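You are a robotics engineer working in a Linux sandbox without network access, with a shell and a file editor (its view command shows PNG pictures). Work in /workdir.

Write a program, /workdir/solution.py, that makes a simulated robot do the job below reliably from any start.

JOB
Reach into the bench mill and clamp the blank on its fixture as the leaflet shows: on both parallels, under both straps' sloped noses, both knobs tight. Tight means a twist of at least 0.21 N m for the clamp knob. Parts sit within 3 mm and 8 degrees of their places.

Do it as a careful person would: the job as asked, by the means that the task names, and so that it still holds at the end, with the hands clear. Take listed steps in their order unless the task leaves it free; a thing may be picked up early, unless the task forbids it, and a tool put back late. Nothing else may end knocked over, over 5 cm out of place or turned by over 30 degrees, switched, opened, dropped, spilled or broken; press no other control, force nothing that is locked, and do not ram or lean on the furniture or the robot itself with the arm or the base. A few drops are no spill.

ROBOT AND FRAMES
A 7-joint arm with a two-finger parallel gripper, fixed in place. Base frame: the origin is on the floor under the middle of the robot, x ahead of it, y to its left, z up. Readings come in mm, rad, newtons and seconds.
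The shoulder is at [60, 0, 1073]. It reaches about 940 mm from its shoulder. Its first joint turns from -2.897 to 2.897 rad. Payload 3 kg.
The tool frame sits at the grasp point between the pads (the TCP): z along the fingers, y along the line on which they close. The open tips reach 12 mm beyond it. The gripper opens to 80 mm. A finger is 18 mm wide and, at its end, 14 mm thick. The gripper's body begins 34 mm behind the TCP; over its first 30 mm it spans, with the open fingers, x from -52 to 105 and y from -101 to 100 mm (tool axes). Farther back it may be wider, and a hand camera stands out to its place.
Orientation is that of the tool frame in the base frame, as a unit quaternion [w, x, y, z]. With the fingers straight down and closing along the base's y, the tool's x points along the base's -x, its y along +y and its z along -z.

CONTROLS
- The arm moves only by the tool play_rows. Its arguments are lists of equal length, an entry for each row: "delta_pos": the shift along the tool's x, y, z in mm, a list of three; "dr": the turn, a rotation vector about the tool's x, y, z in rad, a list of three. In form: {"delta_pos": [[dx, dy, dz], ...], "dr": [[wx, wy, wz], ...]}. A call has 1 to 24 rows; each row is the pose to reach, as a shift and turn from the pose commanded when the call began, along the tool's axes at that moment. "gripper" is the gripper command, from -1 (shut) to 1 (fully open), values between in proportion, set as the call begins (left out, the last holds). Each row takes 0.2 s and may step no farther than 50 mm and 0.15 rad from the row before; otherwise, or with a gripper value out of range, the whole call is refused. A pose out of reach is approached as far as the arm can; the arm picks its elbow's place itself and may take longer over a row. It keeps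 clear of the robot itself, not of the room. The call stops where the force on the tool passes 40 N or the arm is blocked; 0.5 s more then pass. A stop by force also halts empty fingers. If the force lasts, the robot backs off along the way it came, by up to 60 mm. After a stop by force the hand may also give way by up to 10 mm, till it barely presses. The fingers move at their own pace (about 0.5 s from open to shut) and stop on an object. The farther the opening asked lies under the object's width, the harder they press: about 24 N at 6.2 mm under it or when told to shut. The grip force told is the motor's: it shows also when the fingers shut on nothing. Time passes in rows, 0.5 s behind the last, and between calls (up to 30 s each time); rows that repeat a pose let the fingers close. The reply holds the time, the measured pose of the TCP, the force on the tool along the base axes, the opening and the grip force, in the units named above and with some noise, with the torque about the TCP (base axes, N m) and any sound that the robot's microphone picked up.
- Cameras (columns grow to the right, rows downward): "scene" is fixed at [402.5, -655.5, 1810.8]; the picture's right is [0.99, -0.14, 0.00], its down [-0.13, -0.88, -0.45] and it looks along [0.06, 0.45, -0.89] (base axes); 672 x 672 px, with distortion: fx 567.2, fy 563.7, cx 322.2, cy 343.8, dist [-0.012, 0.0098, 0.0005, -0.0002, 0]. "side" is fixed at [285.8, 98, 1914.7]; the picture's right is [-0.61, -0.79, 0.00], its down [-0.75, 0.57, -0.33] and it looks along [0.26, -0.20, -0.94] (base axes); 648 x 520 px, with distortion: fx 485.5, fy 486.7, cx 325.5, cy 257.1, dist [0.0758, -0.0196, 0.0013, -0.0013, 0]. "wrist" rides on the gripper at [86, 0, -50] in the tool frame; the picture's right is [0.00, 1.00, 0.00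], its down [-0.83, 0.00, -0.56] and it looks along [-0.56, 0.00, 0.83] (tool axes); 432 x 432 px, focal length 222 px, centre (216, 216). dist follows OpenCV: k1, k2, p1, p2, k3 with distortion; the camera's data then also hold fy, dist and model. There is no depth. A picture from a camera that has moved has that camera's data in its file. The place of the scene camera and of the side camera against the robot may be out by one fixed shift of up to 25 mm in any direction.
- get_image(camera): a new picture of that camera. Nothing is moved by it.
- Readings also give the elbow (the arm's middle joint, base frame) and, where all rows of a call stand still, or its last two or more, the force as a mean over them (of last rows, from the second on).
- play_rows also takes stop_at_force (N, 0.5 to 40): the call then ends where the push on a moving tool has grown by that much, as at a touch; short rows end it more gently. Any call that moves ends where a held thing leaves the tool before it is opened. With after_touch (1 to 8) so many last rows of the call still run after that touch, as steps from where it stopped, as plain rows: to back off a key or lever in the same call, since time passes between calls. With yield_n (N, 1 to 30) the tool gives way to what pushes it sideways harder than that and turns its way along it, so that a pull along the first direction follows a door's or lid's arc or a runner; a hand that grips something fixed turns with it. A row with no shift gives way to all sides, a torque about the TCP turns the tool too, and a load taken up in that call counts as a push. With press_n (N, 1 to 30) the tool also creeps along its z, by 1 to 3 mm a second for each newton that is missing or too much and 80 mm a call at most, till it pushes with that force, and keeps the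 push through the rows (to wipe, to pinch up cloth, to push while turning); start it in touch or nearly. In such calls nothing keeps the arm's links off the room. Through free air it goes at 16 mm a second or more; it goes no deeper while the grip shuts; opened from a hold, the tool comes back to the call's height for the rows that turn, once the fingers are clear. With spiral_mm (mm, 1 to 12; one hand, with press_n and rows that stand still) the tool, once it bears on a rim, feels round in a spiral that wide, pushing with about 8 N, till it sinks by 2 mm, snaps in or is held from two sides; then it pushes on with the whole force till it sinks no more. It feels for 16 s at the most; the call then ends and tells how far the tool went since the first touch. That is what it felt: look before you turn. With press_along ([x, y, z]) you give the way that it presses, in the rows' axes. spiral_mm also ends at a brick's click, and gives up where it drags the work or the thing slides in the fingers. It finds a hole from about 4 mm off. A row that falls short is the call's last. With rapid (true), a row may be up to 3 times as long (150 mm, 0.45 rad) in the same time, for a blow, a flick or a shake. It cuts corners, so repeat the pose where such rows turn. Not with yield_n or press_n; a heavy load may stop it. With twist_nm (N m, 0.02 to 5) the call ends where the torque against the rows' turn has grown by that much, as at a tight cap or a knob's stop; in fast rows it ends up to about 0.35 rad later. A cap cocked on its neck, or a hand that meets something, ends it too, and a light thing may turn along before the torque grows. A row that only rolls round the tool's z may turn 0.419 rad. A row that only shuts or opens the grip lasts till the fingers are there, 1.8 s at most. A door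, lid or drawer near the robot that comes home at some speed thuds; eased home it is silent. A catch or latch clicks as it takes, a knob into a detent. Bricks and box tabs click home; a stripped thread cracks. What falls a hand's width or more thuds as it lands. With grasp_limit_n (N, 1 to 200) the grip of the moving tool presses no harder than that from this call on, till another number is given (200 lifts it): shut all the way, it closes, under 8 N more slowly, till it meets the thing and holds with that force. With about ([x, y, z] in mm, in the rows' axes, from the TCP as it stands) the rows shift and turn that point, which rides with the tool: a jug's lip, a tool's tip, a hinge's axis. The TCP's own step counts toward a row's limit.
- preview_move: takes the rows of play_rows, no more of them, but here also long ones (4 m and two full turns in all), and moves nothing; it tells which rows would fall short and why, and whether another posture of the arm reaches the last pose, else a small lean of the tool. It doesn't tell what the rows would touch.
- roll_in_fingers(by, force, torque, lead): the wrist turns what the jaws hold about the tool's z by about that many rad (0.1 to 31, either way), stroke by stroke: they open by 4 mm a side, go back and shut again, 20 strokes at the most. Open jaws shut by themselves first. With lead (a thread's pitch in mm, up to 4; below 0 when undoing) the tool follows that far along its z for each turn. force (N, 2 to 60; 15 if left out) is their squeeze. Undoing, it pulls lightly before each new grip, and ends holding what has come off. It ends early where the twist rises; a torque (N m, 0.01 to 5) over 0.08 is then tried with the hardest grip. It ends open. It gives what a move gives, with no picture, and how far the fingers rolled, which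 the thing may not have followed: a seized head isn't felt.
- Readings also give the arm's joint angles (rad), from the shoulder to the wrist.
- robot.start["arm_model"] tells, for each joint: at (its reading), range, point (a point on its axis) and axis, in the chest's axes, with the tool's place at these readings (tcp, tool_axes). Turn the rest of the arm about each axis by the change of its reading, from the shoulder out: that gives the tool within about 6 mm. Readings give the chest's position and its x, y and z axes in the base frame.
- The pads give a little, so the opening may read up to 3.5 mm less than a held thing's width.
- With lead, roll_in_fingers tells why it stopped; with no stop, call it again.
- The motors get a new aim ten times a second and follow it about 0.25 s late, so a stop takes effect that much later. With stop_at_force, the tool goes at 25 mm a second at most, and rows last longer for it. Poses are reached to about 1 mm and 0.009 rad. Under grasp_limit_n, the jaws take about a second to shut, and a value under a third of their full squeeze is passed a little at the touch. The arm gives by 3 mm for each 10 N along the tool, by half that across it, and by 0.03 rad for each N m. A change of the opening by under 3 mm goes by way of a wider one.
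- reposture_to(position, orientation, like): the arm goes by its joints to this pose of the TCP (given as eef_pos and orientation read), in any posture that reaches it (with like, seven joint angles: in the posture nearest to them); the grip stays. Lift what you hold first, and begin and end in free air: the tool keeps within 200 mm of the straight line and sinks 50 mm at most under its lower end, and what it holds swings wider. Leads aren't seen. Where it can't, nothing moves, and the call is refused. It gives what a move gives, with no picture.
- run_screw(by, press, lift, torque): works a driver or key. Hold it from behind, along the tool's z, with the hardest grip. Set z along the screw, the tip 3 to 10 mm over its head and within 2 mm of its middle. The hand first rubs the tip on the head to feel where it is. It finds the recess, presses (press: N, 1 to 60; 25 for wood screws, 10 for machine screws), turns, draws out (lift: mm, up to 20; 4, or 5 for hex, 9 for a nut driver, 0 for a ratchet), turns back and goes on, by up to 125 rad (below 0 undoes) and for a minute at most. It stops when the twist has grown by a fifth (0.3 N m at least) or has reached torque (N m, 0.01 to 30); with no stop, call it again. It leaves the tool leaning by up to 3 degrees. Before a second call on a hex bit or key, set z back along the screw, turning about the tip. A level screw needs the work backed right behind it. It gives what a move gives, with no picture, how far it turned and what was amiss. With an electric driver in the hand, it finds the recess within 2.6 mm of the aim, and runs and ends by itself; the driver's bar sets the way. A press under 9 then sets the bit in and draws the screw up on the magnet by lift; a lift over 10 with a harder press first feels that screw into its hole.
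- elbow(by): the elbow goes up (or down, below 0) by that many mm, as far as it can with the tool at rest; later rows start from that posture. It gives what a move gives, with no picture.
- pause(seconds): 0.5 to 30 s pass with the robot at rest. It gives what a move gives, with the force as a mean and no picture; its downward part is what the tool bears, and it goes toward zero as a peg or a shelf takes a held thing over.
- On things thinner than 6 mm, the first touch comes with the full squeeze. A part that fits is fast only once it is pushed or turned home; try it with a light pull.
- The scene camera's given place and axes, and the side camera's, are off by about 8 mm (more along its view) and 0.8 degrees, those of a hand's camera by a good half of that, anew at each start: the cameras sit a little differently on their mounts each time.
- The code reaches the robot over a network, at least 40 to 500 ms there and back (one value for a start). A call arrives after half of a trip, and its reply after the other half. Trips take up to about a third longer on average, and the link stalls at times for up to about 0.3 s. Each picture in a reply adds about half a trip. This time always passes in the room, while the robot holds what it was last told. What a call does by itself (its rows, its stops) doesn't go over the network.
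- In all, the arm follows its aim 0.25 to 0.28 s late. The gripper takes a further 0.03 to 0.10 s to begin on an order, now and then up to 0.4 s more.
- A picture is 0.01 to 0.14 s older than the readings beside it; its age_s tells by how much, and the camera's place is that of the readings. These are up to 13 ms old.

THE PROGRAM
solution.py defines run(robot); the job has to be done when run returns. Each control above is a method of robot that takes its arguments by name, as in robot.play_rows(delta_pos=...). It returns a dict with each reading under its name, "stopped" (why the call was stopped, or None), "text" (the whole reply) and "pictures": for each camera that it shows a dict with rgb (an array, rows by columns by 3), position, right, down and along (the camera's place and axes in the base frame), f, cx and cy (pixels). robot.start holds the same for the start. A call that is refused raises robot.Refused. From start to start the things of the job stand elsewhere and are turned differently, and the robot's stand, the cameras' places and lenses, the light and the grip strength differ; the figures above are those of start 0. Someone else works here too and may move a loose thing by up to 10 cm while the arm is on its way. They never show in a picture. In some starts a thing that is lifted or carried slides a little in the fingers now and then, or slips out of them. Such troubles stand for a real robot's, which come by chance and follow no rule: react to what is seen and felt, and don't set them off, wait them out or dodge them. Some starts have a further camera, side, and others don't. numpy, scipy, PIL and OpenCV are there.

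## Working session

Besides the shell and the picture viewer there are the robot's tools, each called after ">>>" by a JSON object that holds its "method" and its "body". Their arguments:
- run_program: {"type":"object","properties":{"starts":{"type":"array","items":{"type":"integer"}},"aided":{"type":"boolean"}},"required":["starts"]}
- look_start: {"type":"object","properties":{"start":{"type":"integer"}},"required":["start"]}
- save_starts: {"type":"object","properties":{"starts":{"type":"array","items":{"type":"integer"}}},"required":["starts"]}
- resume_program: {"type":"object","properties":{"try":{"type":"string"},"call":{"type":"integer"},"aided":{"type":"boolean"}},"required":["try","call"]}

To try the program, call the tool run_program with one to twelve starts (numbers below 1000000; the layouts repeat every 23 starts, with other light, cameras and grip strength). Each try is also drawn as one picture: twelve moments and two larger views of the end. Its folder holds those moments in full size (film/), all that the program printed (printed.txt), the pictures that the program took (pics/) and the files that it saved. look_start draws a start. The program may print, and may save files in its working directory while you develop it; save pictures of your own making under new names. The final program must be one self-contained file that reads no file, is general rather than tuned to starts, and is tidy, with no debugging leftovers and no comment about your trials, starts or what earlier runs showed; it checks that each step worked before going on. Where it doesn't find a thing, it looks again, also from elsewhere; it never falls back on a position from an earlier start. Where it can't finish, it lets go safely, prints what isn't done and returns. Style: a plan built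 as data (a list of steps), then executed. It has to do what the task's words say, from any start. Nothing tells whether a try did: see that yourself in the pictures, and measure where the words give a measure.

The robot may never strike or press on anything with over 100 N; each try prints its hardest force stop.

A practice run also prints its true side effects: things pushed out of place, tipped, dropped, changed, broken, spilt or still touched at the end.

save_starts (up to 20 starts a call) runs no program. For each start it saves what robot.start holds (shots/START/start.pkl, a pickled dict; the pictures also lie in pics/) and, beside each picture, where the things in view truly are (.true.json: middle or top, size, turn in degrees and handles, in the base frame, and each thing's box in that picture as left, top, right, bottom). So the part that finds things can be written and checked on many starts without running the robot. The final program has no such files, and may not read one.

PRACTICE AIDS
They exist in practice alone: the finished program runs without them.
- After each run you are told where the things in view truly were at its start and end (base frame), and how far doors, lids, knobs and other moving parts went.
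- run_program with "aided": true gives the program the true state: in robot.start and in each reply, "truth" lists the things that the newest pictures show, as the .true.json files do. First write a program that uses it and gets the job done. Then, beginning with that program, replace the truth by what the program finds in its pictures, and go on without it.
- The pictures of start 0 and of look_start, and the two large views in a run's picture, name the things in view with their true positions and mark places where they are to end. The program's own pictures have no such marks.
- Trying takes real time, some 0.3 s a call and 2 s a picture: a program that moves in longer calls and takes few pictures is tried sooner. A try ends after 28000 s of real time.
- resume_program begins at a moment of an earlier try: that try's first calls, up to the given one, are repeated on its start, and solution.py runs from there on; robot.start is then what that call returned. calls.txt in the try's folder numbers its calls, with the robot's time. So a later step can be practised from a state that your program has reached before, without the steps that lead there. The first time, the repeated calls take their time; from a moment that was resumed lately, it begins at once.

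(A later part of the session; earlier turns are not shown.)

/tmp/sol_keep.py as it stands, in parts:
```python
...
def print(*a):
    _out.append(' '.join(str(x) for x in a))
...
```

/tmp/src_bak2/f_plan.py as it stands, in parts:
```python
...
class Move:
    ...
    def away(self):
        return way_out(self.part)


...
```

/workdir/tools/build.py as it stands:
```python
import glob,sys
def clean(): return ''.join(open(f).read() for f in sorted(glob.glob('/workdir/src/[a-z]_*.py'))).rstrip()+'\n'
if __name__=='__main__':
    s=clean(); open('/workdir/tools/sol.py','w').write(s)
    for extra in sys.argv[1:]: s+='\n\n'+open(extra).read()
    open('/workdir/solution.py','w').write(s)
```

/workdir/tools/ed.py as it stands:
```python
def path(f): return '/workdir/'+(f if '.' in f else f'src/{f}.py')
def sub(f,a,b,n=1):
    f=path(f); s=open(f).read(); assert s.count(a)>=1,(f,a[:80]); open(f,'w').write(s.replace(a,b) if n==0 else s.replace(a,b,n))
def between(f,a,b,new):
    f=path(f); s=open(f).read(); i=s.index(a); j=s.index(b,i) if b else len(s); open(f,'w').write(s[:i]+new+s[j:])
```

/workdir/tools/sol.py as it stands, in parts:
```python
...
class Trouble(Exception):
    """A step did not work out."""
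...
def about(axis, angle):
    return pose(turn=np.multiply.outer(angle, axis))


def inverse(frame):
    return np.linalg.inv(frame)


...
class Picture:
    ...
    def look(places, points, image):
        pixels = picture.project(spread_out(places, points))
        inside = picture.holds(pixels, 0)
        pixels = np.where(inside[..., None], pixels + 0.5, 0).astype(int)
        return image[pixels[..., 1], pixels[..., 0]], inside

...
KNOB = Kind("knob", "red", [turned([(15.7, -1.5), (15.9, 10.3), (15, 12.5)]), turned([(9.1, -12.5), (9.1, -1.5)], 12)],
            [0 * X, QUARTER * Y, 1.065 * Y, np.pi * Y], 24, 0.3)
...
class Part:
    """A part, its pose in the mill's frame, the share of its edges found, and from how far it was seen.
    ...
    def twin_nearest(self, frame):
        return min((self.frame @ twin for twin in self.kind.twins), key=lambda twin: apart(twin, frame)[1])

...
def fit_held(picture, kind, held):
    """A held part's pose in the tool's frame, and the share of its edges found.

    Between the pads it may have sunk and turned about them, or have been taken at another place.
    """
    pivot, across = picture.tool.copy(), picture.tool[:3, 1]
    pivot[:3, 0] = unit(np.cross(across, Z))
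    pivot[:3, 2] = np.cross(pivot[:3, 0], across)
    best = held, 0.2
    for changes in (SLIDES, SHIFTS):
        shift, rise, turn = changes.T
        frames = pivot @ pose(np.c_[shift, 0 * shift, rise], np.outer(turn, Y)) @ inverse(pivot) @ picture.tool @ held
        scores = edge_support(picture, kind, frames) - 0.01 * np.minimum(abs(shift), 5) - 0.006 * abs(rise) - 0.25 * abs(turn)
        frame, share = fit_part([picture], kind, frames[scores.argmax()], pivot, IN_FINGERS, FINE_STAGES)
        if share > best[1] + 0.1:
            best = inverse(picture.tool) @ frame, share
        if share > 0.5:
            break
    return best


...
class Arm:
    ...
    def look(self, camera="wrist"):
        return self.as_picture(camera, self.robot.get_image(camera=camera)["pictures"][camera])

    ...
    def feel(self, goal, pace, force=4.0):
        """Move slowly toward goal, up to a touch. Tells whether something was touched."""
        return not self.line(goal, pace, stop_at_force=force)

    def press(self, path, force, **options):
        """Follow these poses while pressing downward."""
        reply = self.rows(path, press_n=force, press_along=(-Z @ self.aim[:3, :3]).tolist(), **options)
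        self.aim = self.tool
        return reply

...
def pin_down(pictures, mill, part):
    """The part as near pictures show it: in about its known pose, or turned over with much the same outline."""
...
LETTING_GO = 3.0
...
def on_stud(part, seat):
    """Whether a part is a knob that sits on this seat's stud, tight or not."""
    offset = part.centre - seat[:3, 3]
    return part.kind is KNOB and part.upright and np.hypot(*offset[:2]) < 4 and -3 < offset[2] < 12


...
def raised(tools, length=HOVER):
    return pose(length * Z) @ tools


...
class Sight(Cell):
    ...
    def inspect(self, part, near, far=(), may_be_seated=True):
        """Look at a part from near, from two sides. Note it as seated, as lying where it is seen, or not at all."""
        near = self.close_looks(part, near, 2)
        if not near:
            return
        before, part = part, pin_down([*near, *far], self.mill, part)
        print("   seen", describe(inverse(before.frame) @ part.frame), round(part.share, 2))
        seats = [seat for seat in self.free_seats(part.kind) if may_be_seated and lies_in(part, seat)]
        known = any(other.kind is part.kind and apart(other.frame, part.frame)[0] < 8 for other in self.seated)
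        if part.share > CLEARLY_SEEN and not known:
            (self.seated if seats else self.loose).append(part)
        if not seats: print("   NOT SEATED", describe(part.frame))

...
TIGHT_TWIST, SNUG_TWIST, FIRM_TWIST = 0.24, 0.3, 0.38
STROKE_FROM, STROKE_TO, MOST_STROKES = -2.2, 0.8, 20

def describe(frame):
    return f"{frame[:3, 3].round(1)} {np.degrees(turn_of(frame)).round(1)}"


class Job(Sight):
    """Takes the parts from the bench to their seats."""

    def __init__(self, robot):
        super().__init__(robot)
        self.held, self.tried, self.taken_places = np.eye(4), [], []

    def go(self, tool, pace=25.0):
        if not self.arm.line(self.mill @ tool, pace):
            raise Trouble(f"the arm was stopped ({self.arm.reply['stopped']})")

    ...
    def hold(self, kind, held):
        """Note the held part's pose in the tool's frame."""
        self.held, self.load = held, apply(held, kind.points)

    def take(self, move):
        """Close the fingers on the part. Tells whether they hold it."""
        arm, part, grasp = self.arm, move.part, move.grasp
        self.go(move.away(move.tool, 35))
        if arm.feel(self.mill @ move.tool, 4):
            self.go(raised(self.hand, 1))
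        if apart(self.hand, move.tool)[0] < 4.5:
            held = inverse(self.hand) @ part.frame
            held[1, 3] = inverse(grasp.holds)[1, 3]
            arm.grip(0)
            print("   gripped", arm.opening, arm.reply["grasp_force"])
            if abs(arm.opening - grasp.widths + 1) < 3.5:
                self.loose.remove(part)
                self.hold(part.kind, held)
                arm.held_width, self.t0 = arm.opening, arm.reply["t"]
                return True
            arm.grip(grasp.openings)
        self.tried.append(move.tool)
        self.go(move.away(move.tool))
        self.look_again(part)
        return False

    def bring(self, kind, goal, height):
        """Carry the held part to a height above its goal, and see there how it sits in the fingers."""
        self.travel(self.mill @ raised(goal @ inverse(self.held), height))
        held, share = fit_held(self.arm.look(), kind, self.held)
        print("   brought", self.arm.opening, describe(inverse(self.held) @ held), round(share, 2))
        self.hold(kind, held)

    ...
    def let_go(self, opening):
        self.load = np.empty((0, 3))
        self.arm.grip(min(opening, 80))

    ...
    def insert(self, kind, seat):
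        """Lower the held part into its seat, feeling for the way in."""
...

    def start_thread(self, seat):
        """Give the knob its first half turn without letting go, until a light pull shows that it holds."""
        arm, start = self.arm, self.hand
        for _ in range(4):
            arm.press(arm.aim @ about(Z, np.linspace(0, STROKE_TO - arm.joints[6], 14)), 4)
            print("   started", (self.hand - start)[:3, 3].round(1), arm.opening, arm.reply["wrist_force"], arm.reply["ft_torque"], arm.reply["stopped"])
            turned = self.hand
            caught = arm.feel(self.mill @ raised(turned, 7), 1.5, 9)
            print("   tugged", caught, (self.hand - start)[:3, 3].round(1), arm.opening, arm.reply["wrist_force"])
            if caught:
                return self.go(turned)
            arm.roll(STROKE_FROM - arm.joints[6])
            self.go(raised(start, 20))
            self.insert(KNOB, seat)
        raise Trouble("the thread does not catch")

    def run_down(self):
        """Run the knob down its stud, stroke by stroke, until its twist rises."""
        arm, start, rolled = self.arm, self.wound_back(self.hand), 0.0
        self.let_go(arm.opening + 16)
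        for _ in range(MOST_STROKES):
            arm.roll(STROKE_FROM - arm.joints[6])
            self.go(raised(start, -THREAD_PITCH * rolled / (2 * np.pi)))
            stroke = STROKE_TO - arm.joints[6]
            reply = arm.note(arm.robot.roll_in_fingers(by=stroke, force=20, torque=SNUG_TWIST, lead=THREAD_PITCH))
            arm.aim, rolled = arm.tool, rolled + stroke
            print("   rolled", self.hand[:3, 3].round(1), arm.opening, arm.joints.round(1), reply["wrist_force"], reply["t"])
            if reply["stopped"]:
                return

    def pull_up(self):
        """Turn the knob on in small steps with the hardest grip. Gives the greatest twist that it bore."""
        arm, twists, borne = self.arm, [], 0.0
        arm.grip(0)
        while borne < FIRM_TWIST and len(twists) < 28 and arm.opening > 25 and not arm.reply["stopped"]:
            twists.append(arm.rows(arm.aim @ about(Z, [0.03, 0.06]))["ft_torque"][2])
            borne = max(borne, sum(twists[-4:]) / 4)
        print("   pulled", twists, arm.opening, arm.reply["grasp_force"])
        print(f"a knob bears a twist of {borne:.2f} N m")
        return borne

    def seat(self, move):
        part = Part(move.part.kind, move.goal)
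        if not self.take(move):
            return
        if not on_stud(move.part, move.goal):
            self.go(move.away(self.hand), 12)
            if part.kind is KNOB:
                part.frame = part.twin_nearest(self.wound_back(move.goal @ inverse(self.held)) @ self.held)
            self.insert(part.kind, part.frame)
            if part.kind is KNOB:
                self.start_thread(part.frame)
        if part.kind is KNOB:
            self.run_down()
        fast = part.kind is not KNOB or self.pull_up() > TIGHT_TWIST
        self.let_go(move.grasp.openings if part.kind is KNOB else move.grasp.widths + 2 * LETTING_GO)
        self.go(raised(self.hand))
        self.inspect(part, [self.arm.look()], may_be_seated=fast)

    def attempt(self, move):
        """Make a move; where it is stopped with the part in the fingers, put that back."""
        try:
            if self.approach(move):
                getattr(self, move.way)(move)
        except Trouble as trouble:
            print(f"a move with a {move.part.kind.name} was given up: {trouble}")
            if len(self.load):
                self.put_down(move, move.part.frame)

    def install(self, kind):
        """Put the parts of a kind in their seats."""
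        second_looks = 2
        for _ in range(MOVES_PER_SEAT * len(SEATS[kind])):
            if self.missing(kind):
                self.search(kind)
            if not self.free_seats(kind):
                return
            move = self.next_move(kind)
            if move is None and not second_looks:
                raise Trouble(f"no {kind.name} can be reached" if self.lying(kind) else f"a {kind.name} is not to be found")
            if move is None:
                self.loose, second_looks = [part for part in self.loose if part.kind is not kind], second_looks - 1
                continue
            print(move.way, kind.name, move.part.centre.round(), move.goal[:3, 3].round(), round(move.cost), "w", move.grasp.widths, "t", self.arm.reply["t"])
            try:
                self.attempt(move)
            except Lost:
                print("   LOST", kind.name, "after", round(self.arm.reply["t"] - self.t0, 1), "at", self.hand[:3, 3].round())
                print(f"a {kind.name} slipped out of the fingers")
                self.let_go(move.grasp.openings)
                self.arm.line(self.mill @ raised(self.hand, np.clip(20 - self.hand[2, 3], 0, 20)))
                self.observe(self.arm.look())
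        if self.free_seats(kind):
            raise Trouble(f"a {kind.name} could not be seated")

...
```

```bash
cd /workdir; cat src/b_camera.py src/c_mill.py; for w in 120 125 130 140; do echo $w $(awk -v w=$w 'length>w' tools/sol.py | wc -l); done; python3 -m pyflakes --version; python3 -m black --version; python3 -m pycodestyle --version
```

```text
# ------------------------------------------------------------------------------------------- pictures

CAMERA_IN_TOOL = pose((86.2, 0, -50.2), -0.5974 * Y) @ pose(turn=QUARTER * Z)
MOUNT_SPREAD = np.array([5, 5, 5, 0.01, 0.01, 0.01])
FINGER_ROW = 275
FINGER_OUTLINE = np.vstack([lattice((-10, 10), (0.3, 15), (-10, 13)), lattice((-12, 12), (6, 30), [-40])])
PALM = box((-24, 24), (-110, 110), (-60, -32))


def white_balance(data):
    """The gains that make the open fingers, in the hand camera's lower corners, grey."""
    corners = np.asarray(data["rgb"], np.float32)[-45:, np.r_[-50:50], :3]
    colour = np.median(corners, axis=(0, 1)) + 1
    return colour.mean() / colour


class Picture:
    """A picture with its camera. The hand camera's pose is the tool's, corrected by `mount`."""

    def __init__(self, data, tool_position=None, mount=None, opening=0.0, gains=1.0):
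        self.rgb = np.asarray(data["rgb"], np.float32)[..., :3] * gains
        self.grey = cv2.GaussianBlur(self.rgb.mean(2), (0, 0), 0.6)
        colour = cv2.GaussianBlur(self.rgb, (0, 0), 0.8) + 4
        red, green, blue = np.moveaxis(colour / colour.mean(2, keepdims=True), 2, 0)
        self.greenness = green - (red + blue) / 2
        self.likeness = {"red": np.clip((red - 1.7 * green + 0.7 * blue - 0.15) / 0.25, 0, 1),
                         "blue": np.clip((blue - green - 0.1) / 0.17, 0, 1)}
        self.likeness["steel"] = np.clip((0.16 - self.greenness) / 0.11, 0, 1) * (1 - sum(self.likeness.values())).clip(0)
        self.focal = np.array([data["f"], data.get("fy", data["f"])], float)
        self.centre = np.array([data["cx"], data["cy"]], float)
        self.size = np.array(self.grey.shape[::-1])
        self.mount, self.opening, self.tensors = mount, opening, {}
        axes = Rotation.from_matrix(np.array([data["right"], data["down"], data["along"]], float).T)
        self.given = pose(data["position"], axes.as_rotvec())
        if mount is not None:
            self.tool = self.given @ inverse(CAMERA_IN_TOOL)
            self.tool[:3, 3] = tool_position
            self.given = self.tool @ CAMERA_IN_TOOL

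    def camera(self, mount=None):
        mount = self.mount if mount is None else mount
        return self.given if mount is None else self.given @ pose(mount[:3], mount[3:])

    def eye(self):
        return self.camera()[:3, 3]

    def project(self, points, mount=None):
        camera = self.camera(mount)
        seen = (points - camera[:3, 3]) @ camera[:3, :3]
        return self.focal * seen[..., :2] / np.maximum(seen[..., 2:], 1.0) + self.centre

    def on_level(self, pixels, height):
        """Where the rays through these pixels meet a level plane."""
        camera = self.camera()
        flat = (np.asarray(pixels, float) - self.centre) / self.focal
        rays = np.concatenate([flat, np.ones_like(flat[..., :1])], -1) @ camera[:3, :3].T
        return camera[:3, 3] + rays * (height - camera[2, 3]) / np.minimum(rays[..., 2:], -1e-3)

    def holds(self, pixels, border=3):
        return ((pixels > border) & (pixels < self.size - 1 - border)).all(-1)

    def edge_tensor(self, blur):
        """For each pixel the products xx, xy and yy of the colours' relative slopes."""
        if blur not in self.tensors:
            y, x = np.gradient(np.log(cv2.GaussianBlur(self.rgb, (0, 0), blur) + 25), axis=(0, 1))
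            self.tensors[blur] = blur * np.stack([(x * x).mean(2), (x * y).mean(2), (y * y).mean(2)], 2)
        return self.tensors[blur]

    def behind_fingers(self, points):
        if self.mount is None:
            return np.zeros(len(points), bool)
        local = inverse(self.tool)
        hand = both_sides(FINGER_OUTLINE + self.opening / 2 * Y) + [PALM]
        return hidden(apply(local, self.eye()), apply(local, points), hand)


def sample(image, pixels):
    return map_coordinates(image, [pixels[..., 1], pixels[..., 0]], order=1, mode="nearest")


def line_edge(start, end, bright, count):
    """Edge samples, one row each: the point, the edge's direction and the way to its brighter side."""
    start, end = np.asarray(start, float), np.asarray(end, float)
    share = (np.arange(count)[:, None] + 1) / (count + 1)
    return np.hstack([start + share * (end - start), np.tile([*unit(end - start), *bright], (count, 1))])


def circle_edge(centre, radius, bright_outside, count):
    angle = np.arange(count) * 2 * np.pi / count
    out = np.c_[np.cos(angle), np.sin(angle), 0 * angle]
    return np.hstack([centre + radius * out, np.cross(Z, out), out if bright_outside else -out])


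def edge_pixels(picture, frame, edges):
    """The samples in the picture: their pixels, and the directions across and along them."""
    at, ahead, aside = (picture.project(apply(frame, edges[:, :3] + 0.1 * step))
                        for step in (0, edges[:, 3:6], edges[:, 6:9]))
    along = unit(ahead - at)
    across = np.c_[-along[:, 1], along[:, 0]]
    return at, across * np.where(((aside - at) * across).sum(1, keepdims=True) < 0, -1, 1), along


def profiles(image, at, across, along, reach):
    """The image's slope across each sample, in half pixels from -reach to reach."""
    offsets = np.arange(-reach - 0.5, reach + 0.6, 0.5)
    line = at[:, None] + offsets[:, None] * across[:, None]
    value = np.mean([sample(image, line + side * along[:, None]) for side in (-0.7, 0, 0.7)], 0)
    return value[:, 2:] - value[:, :-2]


def steepest(slopes, floor):
    """The offset of each profile's peak in pixels, and whether it is a clear one."""
    rows, middle = np.arange(len(slopes)), slopes.shape[1] // 2
    peak = np.clip(slopes.argmax(1), 1, slopes.shape[1] - 2)
    before, top, after = (slopes[rows, peak + step] for step in (-1, 0, 1))
    fine = np.clip((before - after) / (2 * np.minimum(before - 2 * top + after, -1e-6)), -1, 1)
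    return (peak - middle + fine) / 2, (top >= before) & (top >= after) & (top > floor)


def robust_fit(misses, guess, prior, spread, scale, rounds=4):
    """Gauss-Newton with Cauchy weights. `misses` gives pixel errors; `spread` weighs the prior."""
    values = np.array(guess, float)
    for _ in range(rounds):
        miss = misses(values)
        slope = np.array([misses(values + step) - miss for step in np.diag(spread) * 1e-3]).T * 1e3
        weight = 1 / (1 + (miss / scale) ** 2)
        normal = slope.T @ (slope * weight[:, None]) + np.eye(len(values))
        values -= spread * np.linalg.solve(normal, slope.T @ (weight * miss) + (values - prior) / spread)
    return values


# --------------------------------------------------------------------------------- finding the fixture

HOUSING = solid(extruded([(-150, -90), (-150, -20), (-134, -20), (190, 372), (400, 372), (400, -90)], (-210, 210)))
AROUND_MILL = np.vstack([lattice(range(-190, 200, 55), [-330, -245, 245, 330], [BENCH]),
                         lattice([-195, -165], range(-200, 201, 50), [BENCH])])
NOT_BENCH = np.vstack([lattice(range(-130, 390, 100), [-200, 200], [-90]),
                       lattice([-135], range(-200, 201, 50), [-90, -45]),
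                       lattice([-250], range(-400, 401, 100), [BENCH]),
                       [[x, y, 1.2 * x + 128] for x in (-80, 0, 80, 160) for y in (-200, 200)]])
DARK_IN_MILL = np.vstack([lattice([-140], range(-200, 201, 50), [-40]),
                          lattice([-110, 110, 170], [-160, -45, 45, 160], [-55])])


def spread_out(places, points):
    """The points of the mill's frame in the base frame, for each place (x, y, z, yaw) of the mill."""
    cos, sin = np.cos(places[:, 3:]), np.sin(places[:, 3:])
    x, y, z = points.T
    return np.stack([cos * x - sin * y, sin * x + cos * y, z + 0 * cos], -1) + places[:, None, :3]


def mill_scorer(picture):
    """A function that rates places of the mill: green bench around it, none on it, and dark within."""
    green, bright = picture.greenness > 0.11, picture.grey
    level = np.median(bright[green]) if green.any() else 120
    green &= bright > 0.35 * level
    green, dark = (cv2.GaussianBlur(mask.astype(np.float32), (0, 0), 4)
                   for mask in (green, (bright < 0.72 * level) & ~green))

    def look(places, points, image):
        pixels = picture.project(spread_out(places, points))
        inside = picture.holds(pixels, 0)
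        pixels = np.where(inside[..., None], pixels + 0.5, 0).astype(int)
        return image[pixels[..., 1], pixels[..., 0]], inside

    def score(places):
        offset = picture.eye() - places[:, :3]
        cos, sin = np.cos(places[:, 3]), np.sin(places[:, 3])
        eyes = np.c_[cos * offset[:, 0] + sin * offset[:, 1], cos * offset[:, 1] - sin * offset[:, 0], offset[:, 2]]
        value, inside = look(places, AROUND_MILL, green)
        total = ((1.3 * value - 0.3) * (inside & ~behind(eyes, AROUND_MILL, HOUSING))).sum(1)
        value, inside = look(places, NOT_BENCH, green)
        total -= 2 * (value * inside).sum(1)
        value, inside = look(places, DARK_IN_MILL, dark)
        return total + ((1.3 * value - 0.3) * inside).sum(1)

    return score


def rough_mill_place(pictures):
    """The mill's place (x, y, z, yaw) to a few cm, or None where no place stands out."""
    scorers = [mill_scorer(picture) for picture in pictures]

    def score(places):
        return np.concatenate([sum(scorer(some) for scorer in scorers)
                               for some in np.array_split(places, len(places) // 2000 + 1)])

    places = lattice(range(-600, 1000, 30), range(-990, 1000, 30), [BENCH_HEIGHT - BENCH],
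                     np.radians(range(-70, 71, 5)))
    places = places[abs(np.hypot(places[:, 0], places[:, 1]) - 690) < 310]
    places[:, 3] += np.arctan2(places[:, 1], places[:, 0])
    scores = score(places)
    best = places[scores.argmax()]
    rival = scores[np.hypot(*(places - best)[:, :2].T) > 120].max()
    near = best + lattice(range(-40, 41, 5), range(-40, 41, 5), [0], np.radians(range(-6, 7)))
    scores = score(near)
    if scores.max() < max(20, 1.25 * rival):
        return None
    return np.average(near, axis=0, weights=np.exp(scores - scores.max()))


def fixture_edges(eye, fine):
    """The edges of the table and plate, and if `fine` of the pockets, pins and studs, seen from eye."""
    edges = []
    for out, side in ((X, Y), (-X, Y), (Y, X), (-Y, X)):
        count = 40 if side is Y else 20
        middle, half = out * (80, 150, 0) - 16 * Z, side * (80, 150, 0)
        edges.append(line_edge(middle - half, middle + half, -out, count))
        middle, half = out * (55, 115, 0), side * (55, 115, 0)
        beyond = (eye - middle) @ out
        if not 0 < beyond < 0.2 * eye[2]:
            edges.append(line_edge(middle - half, middle + half, -out if beyond > 0 else out, count))
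        for pocket in (POCKET_X * X, -POCKET_X * X) if fine else ():
            middle, half = pocket + out * (6.7, 38.8, 0), side * (6.7, 38.8, 0)
            if (middle - eye) @ out > 0.15 * eye[2]:
                edges.append(line_edge(middle - half, middle + half, out, 20 if side is Y else 5))
    if fine:
        pins = np.vstack([lattice([-28.7, 28.7], [-28, 28], [28]), lattice([0], [-44.7, 44.7], [28])])
        edges += [circle_edge(pin, 2.0, False, 10) for pin in pins]
        edges += [circle_edge(np.array([0, y, STUD_TOP]), 3.0, False, 16) for y in (-STUD_Y, STUD_Y)]
    return np.vstack(edges)


def mill_pose(place):
    return pose(place[:3], place[3] * Z)


def search_fixture(picture, place, span, yaw_span):
    """The place near a given one at which the outlines of the table and plate meet the most contrast."""
    edges = fixture_edges(apply(inverse(mill_pose(place)), picture.eye()), False)[::2]
    across = edge_pixels(picture, mill_pose(place), edges)[1]
    grain = np.linalg.norm(picture.eye() - place[:3]) / picture.focal[0]
    soft = cv2.GaussianBlur(np.log(picture.grey + 20), (0, 0), 1.3)
    slope_y, slope_x = np.gradient(soft)
    steps = np.arange(-span, span + 1, 2 * grain)
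    turns = np.arange(-yaw_span, yaw_span + 0.001, 0.015)
    best = []
    for rise, turn in itertools.product((-8, -4, 0, 4, 8), turns):
        places = place + lattice(steps, steps, [rise], [turn])
        pixels = picture.project(spread_out(places, edges[:, :3]))
        usable = picture.holds(pixels) & (pixels[..., 1] < FINGER_ROW)
        column, row = np.moveaxis(np.where(usable[..., None], pixels + 0.5, 0).astype(int), -1, 0)
        slope = slope_x[row, column] * across[:, 0] + slope_y[row, column] * across[:, 1]
        scores = (np.clip(slope, -0.02, 0.08) * usable).sum(1)
        best.append((scores.max(), places[scores.argmax()]))
    return max(best, key=lambda entry: entry[0])[1]


def match_fixture(picture, place, reach, fine):
    """Model points, the pixels where the picture shows them, their normals, and the share found."""
    frame = mill_pose(place)
    edges = fixture_edges(apply(inverse(frame), picture.eye()), fine)
    at, across, along = edge_pixels(picture, frame, edges)
    offset, clear = steepest(profiles(picture.grey, at, across, along, reach), 2.0)
    usable = picture.holds(at) & (at[:, 1] < FINGER_ROW)
    keep = clear & usable
    share = (keep & (abs(offset) < 0.8)).sum() / max(usable.sum(), 60)
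    return edges[keep, :3], (at + offset[:, None] * across)[keep], across[keep], share


def fit_fixture(pictures, places, mount):
    """Fit the mill's place and the hand camera's mount (changed in place) to all pictures at once.

    `places` are first guesses, one for each picture. Gives the place and each picture's share of
    edges that lie where the fit puts them.
    """
    place = places[-1]
    for stage, (reach, fine) in enumerate(((4, False), (3, False), (2, True), (1.5, True))):
        found = [match_fixture(picture, guess if stage == 0 else place, reach, fine)
                 for picture, guess in zip(pictures, places)]

        def misses(values):
            frame = mill_pose(values[6:])
            return np.concatenate([((picture.project(apply(frame, points), values[:6]) - pixels) * across).sum(1)
                                   for picture, (points, pixels, across, _) in zip(pictures, found)])

        values = np.r_[mount, place]
        for scale in (6, 1.5) if stage == 0 else (0.4,):
            values = robust_fit(misses, values, np.r_[np.zeros(6), place], np.r_[MOUNT_SPREAD, 20, 20, 20, 0.1], scale)
        mount[:], place = values[:6], values[6:]
    return place, [match_fixture(picture, place, 2, True)[3] for picture in pictures]


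LEAFLET_WIDTH, LEAFLET_SLOPE = 440.0, np.array([138, 0, 266])
LEAFLET_BODY = extruded([(-8, 0), (132, 272), (270, 0)], (-10, LEAFLET_WIDTH + 10))


def find_leaflet(picture, mill, otherwise):
    """The leaflet's stand as a solid in the mill's frame, if the picture shows it."""
    rim = [(0, y, 0) for y in range(10, 400, 25)] + [share * LEAFLET_SLOPE for share in (0.05, 0.1, 0.15, 0.2, 0.25)]
    inward = np.array([0.03 * LEAFLET_SLOPE] * 16 + [8 * Y] * 5)
    places = lattice(range(120, 300, 6), range(220, 400, 6), [BENCH], np.radians(range(0, 46, 2)))
    green = cv2.GaussianBlur((picture.greenness > 0.11).astype(np.float32), (0, 0), 1.5)
    inside, outside = (sample(green, picture.project(apply(mill, spread_out(places, rim + side * inward))))
                       for side in (1, -1))
    scores = (outside - inside).mean(1)
    return solid(apply(mill_pose(places[scores.argmax()]), LEAFLET_BODY)) if scores.max() > 0.5 else otherwise


120 57
125 36
130 20
140 7
python3.13: No module named pyflakes
python3.13: No module named black
python3.13: No module named pycodestyle
```

```bash
cd /workdir; cp -r src /tmp/src_bak6; cat > /tmp/e.py <<'E'
from ed import *
import re
for f in ('e_fallen','h_sight','i_job'):
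    p=f'/workdir/src/{f}.py'; s=open(p).read()
    s=''.join(l for l in s.splitlines(True) if 'print("   ' not in l and 'print(move.way' not in l)
    open(p,'w').write(s)
between('i_job','def describe(frame):','class Job(','')
sub('i_job','arm.held_width, self.t0 = arm.opening, arm.reply["t"]','arm.held_width = arm.opening')
sub('i_job','''        held, share = fit_held(self.arm.look(), kind, self.held)
        self.hold(kind, held)
''','''        self.hold(kind, fit_held(self.arm.look(), kind, self.held))
''')
sub('d_parts','''    """A held part's pose in the tool's frame, and the share of its edges found.
''','''    """A held part's pose in the tool's frame.
''')
sub('d_parts','''    best = held, 0.2
''','''    best, best_share = held, 0.2
''')
sub('d_parts','''        if share > best[1] + 0.1:
            best = inverse(picture.tool) @ frame, share
''','''        if share > best_share + 0.1:
            best, best_share = inverse(picture.tool) @ frame, share
''')
sub('h_sight','before, part = part, pin_down(','part = pin_down(')
between('i_job','    def start_thread(self, seat):','    def run_down(self):','''    def start_thread(self, seat):
        """Set the held knob on its stud and turn it without letting go, until it withstands a light pull."""
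        arm = self.arm
        for _ in range(4):
            self.insert(KNOB, seat)
            start = self.hand
            arm.press(arm.aim @ about(Z, np.linspace(0, STROKE_TO - arm.joints[6], 14)), 4)
            started = self.hand
            if arm.feel(self.mill @ raised(started, 7), 1.5, 9):
                self.go(started)
                return
            self.go(raised(start, 20))
        raise Trouble("the thread does not catch")

''')
between('i_job','    def seat(self, move):','    def attempt(self, move):','''    def fasten(self, move):
        """Screw the held knob down on its stud. Tells whether it is tight."""
        if not on_stud(move.part, move.goal):
            self.go(move.away(self.hand), 12)
            wound_back = self.wound_back(move.goal @ inverse(self.held)) @ self.held
            self.start_thread(Part(KNOB, move.goal).twin_nearest(wound_back))
        self.run_down()
        twist = self.pull_up()
        print(f"a knob bears a twist of {twist:.2f} N m")
        self.let_go(move.grasp.openings)
        return twist > TIGHT_TWIST

    def seat(self, move):
        """Take the part to its seat, and look whether it is there."""
        part, fast = Part(move.part.kind, move.goal), True
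        if not self.take(move):
            return
        if part.kind is KNOB:
            fast = self.fasten(move)
        else:
            self.go(move.away(self.hand), 12)
            self.insert(part.kind, part.frame)
            self.let_go(move.grasp.widths + 2 * LETTING_GO)
        self.go(raised(self.hand))
        self.inspect(part, [self.arm.look()], may_be_seated=fast)

''')
sub('i_job','''        print(f"a knob bears a twist of {borne:.2f} N m")
''','')
E
PYTHONPATH=$PYTHONPATH:tools python3 /tmp/e.py; python3 tools/build.py; grep -n -E '.{121,}' src/*.py | sed -E 's/^src\///'; grep -n "print(" tools/sol.py
```

```text
b_camera.py:28:        self.likeness["steel"] = np.clip((0.16 - self.greenness) / 0.11, 0, 1) * (1 - sum(self.likeness.values())).clip(0)
d_parts.py:34:            self.edges = np.vstack([self.edges, np.hstack([circle_edge(up * self.half, hole, True, 16), np.tile([*up, 0, 0, 0], (16, 1))])])
d_parts.py:49:            seen = self.edges[:, 9:12] @ frame[2, :3] > 0.7 if self.colour == "steel" else seen & self.edges[:, 12:].any(1)
d_parts.py:103:    return np.linalg.norm([profiles(picture.rgb[..., channel], at, across, along, reach) for channel in range(3)], axis=0)
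d_parts.py:154:        x, y = unit(picture.project(points + np.einsum("nij,nj->ni", some[which, :3, :3], kind.edges[index, 3:6])) - at).T
d_parts.py:158:        found.append(np.bincount(which, strength / (strength + 0.03) * picture.holds(at), len(some)) / seen.sum(1).clip(1))
d_parts.py:179:        scores = edge_support(picture, kind, frames) - 0.01 * np.minimum(abs(shift), 5) - 0.006 * abs(rise) - 0.25 * abs(turn)
d_parts.py:213:    window = np.pad(evidence, radius)[rows.min():rows.max() + 2 * radius + 1, columns.min():columns.max() + 2 * radius + 1]
e_arm.py:96:BACK_OF_BENCH = solid(lattice((330, 600), [-210], (BENCH, 100)).tolist() + lattice((240, 600), [-760], (BENCH, 100)).tolist())
e_arm.py:191:            self.note(self.robot.reposture_to(position=self.aim[:3, 3].tolist(), orientation=[w, *vector], like=posture.tolist()))
e_fallen.py:33:        frames = np.concatenate([best, best[random.integers(len(best), size=count)] @ pose(jolts[0], jolts[1] / (10, 25, 25))])
e_fallen.py:42:            return sum(edge_support(picture, kind, poses, max(0.8, spread / 2), gate) for picture, gate in zip(pictures, gates))
e_fallen.py:83:        inside, outside = (filling.reshape(51, 51, 51)[tuple(((apply_each(frames, points) - corner) / 3 + 0.5).astype(int).clip(0, 50).T)]
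e_fallen.py:92:    clues = sorted(clues, key=lambda clue: -agreement([clue], mill, points, solids).mean() / np.linalg.norm(apply(mill, points[0]) - clue[0].eye()) ** 0.5)[:5]
e_fallen.py:93:    pictures, gates = [picture for picture, _ in clues], [cv2.dilate((evidence >= 0).astype(np.float32), np.ones((5, 5))) for _, evidence in clues]
f_plan.py:69:def grasps_on(part, pitches=np.arange(-9, 7) * 0.125, offsets=(0, 3, 6, 10, 16, 24, 31), rises=(-9, -6, -4, -2, 0, 2, 5)):
f_plan.py:86:    holds = inverse(part.frame) @ sides[side] @ hand_pose(np.c_[offset, 0 * rise, spans[side, :, 2].max(1) + rise], 0, pitch)
f_plan.py:90:    costs = 10 * abs(pitch) + 10 * abs(across[side, 2]) + 0.25 * abs(offset) + 22 * (0.8 - pads).clip(0) + 5.0 * (widths > WIDE)
f_plan.py:124:    spots = spots[(distance(apply(inverse(part.frame), around), part.kind.solids[:1]).max(1) < 0) | ~spots[:, :2].any(1)]
f_plan.py:167:        """The gap between the arm and the furniture, or less where a joint is near its limit or the wrist is twisted."""
f_plan.py:183:                room = np.minimum(gaps(poses, points, self.furniture + others, 6) + slack, 3 * (above_bench + slack) - 3.5)
f_plan.py:187:        return np.where((hand >= HAND_MARGIN) & (arm >= ARM_MARGIN), (6 - hand).clip(0) + 0.2 * (25 - arm).clip(0), np.inf)
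f_plan.py:194:            costs[start:start + 200] = some.costs + self.tightness(part.frame @ some.holds, some.openings, others, way_out(part))
f_plan.py:218:        grasps = grasps_on(part, [0], [0]) if part.kind is KNOB else grasps_on(part, np.arange(-6, 7) * 0.125, (0, 5, 10, 16))
f_plan.py:244:        on_bench = distance(apply_each(frames, kind.corners) * (1, 1, 0) + (BENCH - 15) * Z, [BENCH_TOP]).max(1) < -min(margin, 12)
f_plan.py:263:            costs = 0.02 * np.linalg.norm(places[:, :3, 3] - part.centre, axis=1) + 0.04 * (-70 - places[:, 0, 3]).clip(0)
f_plan.py:270:                return [Move("carry", part, grasps[index], places[best[table[:, index].argmin()]] @ poses[index], table[:, index].min(), way_out(part))
f_plan.py:295:        return Grasps(inverse(part.frame) @ tools_at(best), np.zeros(1), np.full(1, opening), np.zeros(1), np.zeros(1)), room(best)[0]
f_plan.py:299:        presses = sorted((self.leaning_press(part, others, opening) for opening in (0, 80)), key=lambda press: -press[1])
f_plan.py:301:                self.drags(part, press, seats, others, raised if part.in_mill else along_wall, max(HAND_MARGIN + 0.3 - room, 0))]
f_plan.py:308:        ways, lengths = direction(length_heading(part.kind, part.frame) + np.arange(24) * np.pi / 12), np.arange(1, 15) * 20.0
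f_plan.py:310:        lie, start_gap = direction(length_heading(part.kind, part.frame)), gaps(part.frame, part.kind.points, self.furniture + others, 8)[0]
f_plan.py:311:        tipping = np.linalg.norm(np.cross(ways, lie), axis=1) ** 2 * (10 if part.kind is PARALLEL and part.upright else 0)
f_plan.py:321:            costs[going] = np.maximum(costs[going], self.costs_at(goals[going], presses, others, away, slack) + tipping[going, None])
f_plan.py:327:                moves.append(Move("drag", part, presses[costs[way].argmin()], goals[way], 40 + 0.06 * length + costs[way].min() + rest, away, slack))
g_cell.py:44:            spots |= {(x, y, height), *((front, beside, height) for front in (-105, -150) for beside in (y, np.clip(y, -130, 130)))}
g_cell.py:46:        return found + [one for roll in rolls[:1 + (np.ptp(rolls) > 0.2)] for one in hand_pose(spots, self.chain.bearing(spots) - roll)]
g_cell.py:66:        postures = np.vstack([postures, between[(room > JOINT_ROOM) & (self.clearance(between, solids, opening) >= margin)]])
g_cell.py:70:        tolls = np.r_[0, 0, 25 + 2 * (-105 - places[2:, 0]).clip(0) + 0.8 * (places[2:, 2] - 90).clip(0) * bool(len(self.load))]
g_cell.py:75:            if last in done or (last and not self.passable(*postures[path[-2:]], (margins[path[-2]], margin, margins[last]), solids, opening)):
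h_sight.py:31:        return [seat for seat in SEATS[kind] if not any(part.kind is kind and apart(part.frame, seat)[0] < 8 for part in self.seated)]
h_sight.py:42:        seen = picture.holds(picture.project(apply(self.mill, points))) & ~picture.behind_fingers(apply(self.mill, points))
h_sight.py:55:                    found = [part for part in found if not part.near(old)] + [Part(old.kind, inverse(self.mill) @ frame, share)]
h_sight.py:58:            part.range = np.linalg.norm(apply(self.mill, part.centre) - picture.eye()) / self.in_view(picture, part) ** 2
h_sight.py:63:        self.loose = [part for kind in KINDS for part in [part for part in kept if part.kind is kind][:len(self.free_seats(kind))]]
h_sight.py:76:        heading, pitch, back, aside = lattice(np.arange(12) * np.pi / 6, (-0.6, -0.3, 0, 0.3), (70, 100, 140), (0, 50, -50)).T
h_sight.py:81:        costs += np.max([0 * back, *(sights @ unit(apply(inverse(self.mill), other.eye()) - part.centre) for other in taken)], 0).clip(0.4)
h_sight.py:121:                    outline = filled(picture.project(apply(self.mill @ part.frame, 1.15 * part.kind.corners)), evidence.shape)
h_sight.py:133:                evidence = changes(picture, before, self.mill[2, 3] - 20) if kind.colour == "steel" else picture.likeness[kind.colour]
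h_sight.py:145:        for picture in filter(None, map(self.look_from, sorted(SURVEY_OF_BENCH, key=lambda views: apart(views[0], self.hand)[0]))):
h_sight.py:179:        if self.missing(part.kind) and edge_support(picture, part.kind, (self.mill @ part.frame)[None], 4)[0] > SOMETHING_THERE:
i_job.py:42:        return np.isfinite(self.tightness(move.tool[None], move.grasp.openings, self.others(part), move.away, move.slack + 1)[0])
i_job.py:222:                raise Trouble(f"no {kind.name} can be reached" if self.lying(kind) else f"a {kind.name} is not to be found")
1498:        print(f"fixture at {place[:3].round(1)}, turned {np.degrees(place[3]):.1f} degrees, from {len(pictures)} views")
1874:        print(f"a knob bears a twist of {twist:.2f} N m")
1898:            print(f"a move with a {move.part.kind.name} was given up: {trouble}")
1919:                print(f"a {kind.name} slipped out of the fingers")
1955:            print(f"stopped: {trouble}; not done: {'; '.join(step[0] for step in PLAN[index:-1])}")
1957:        print(f"done: {name}")
```

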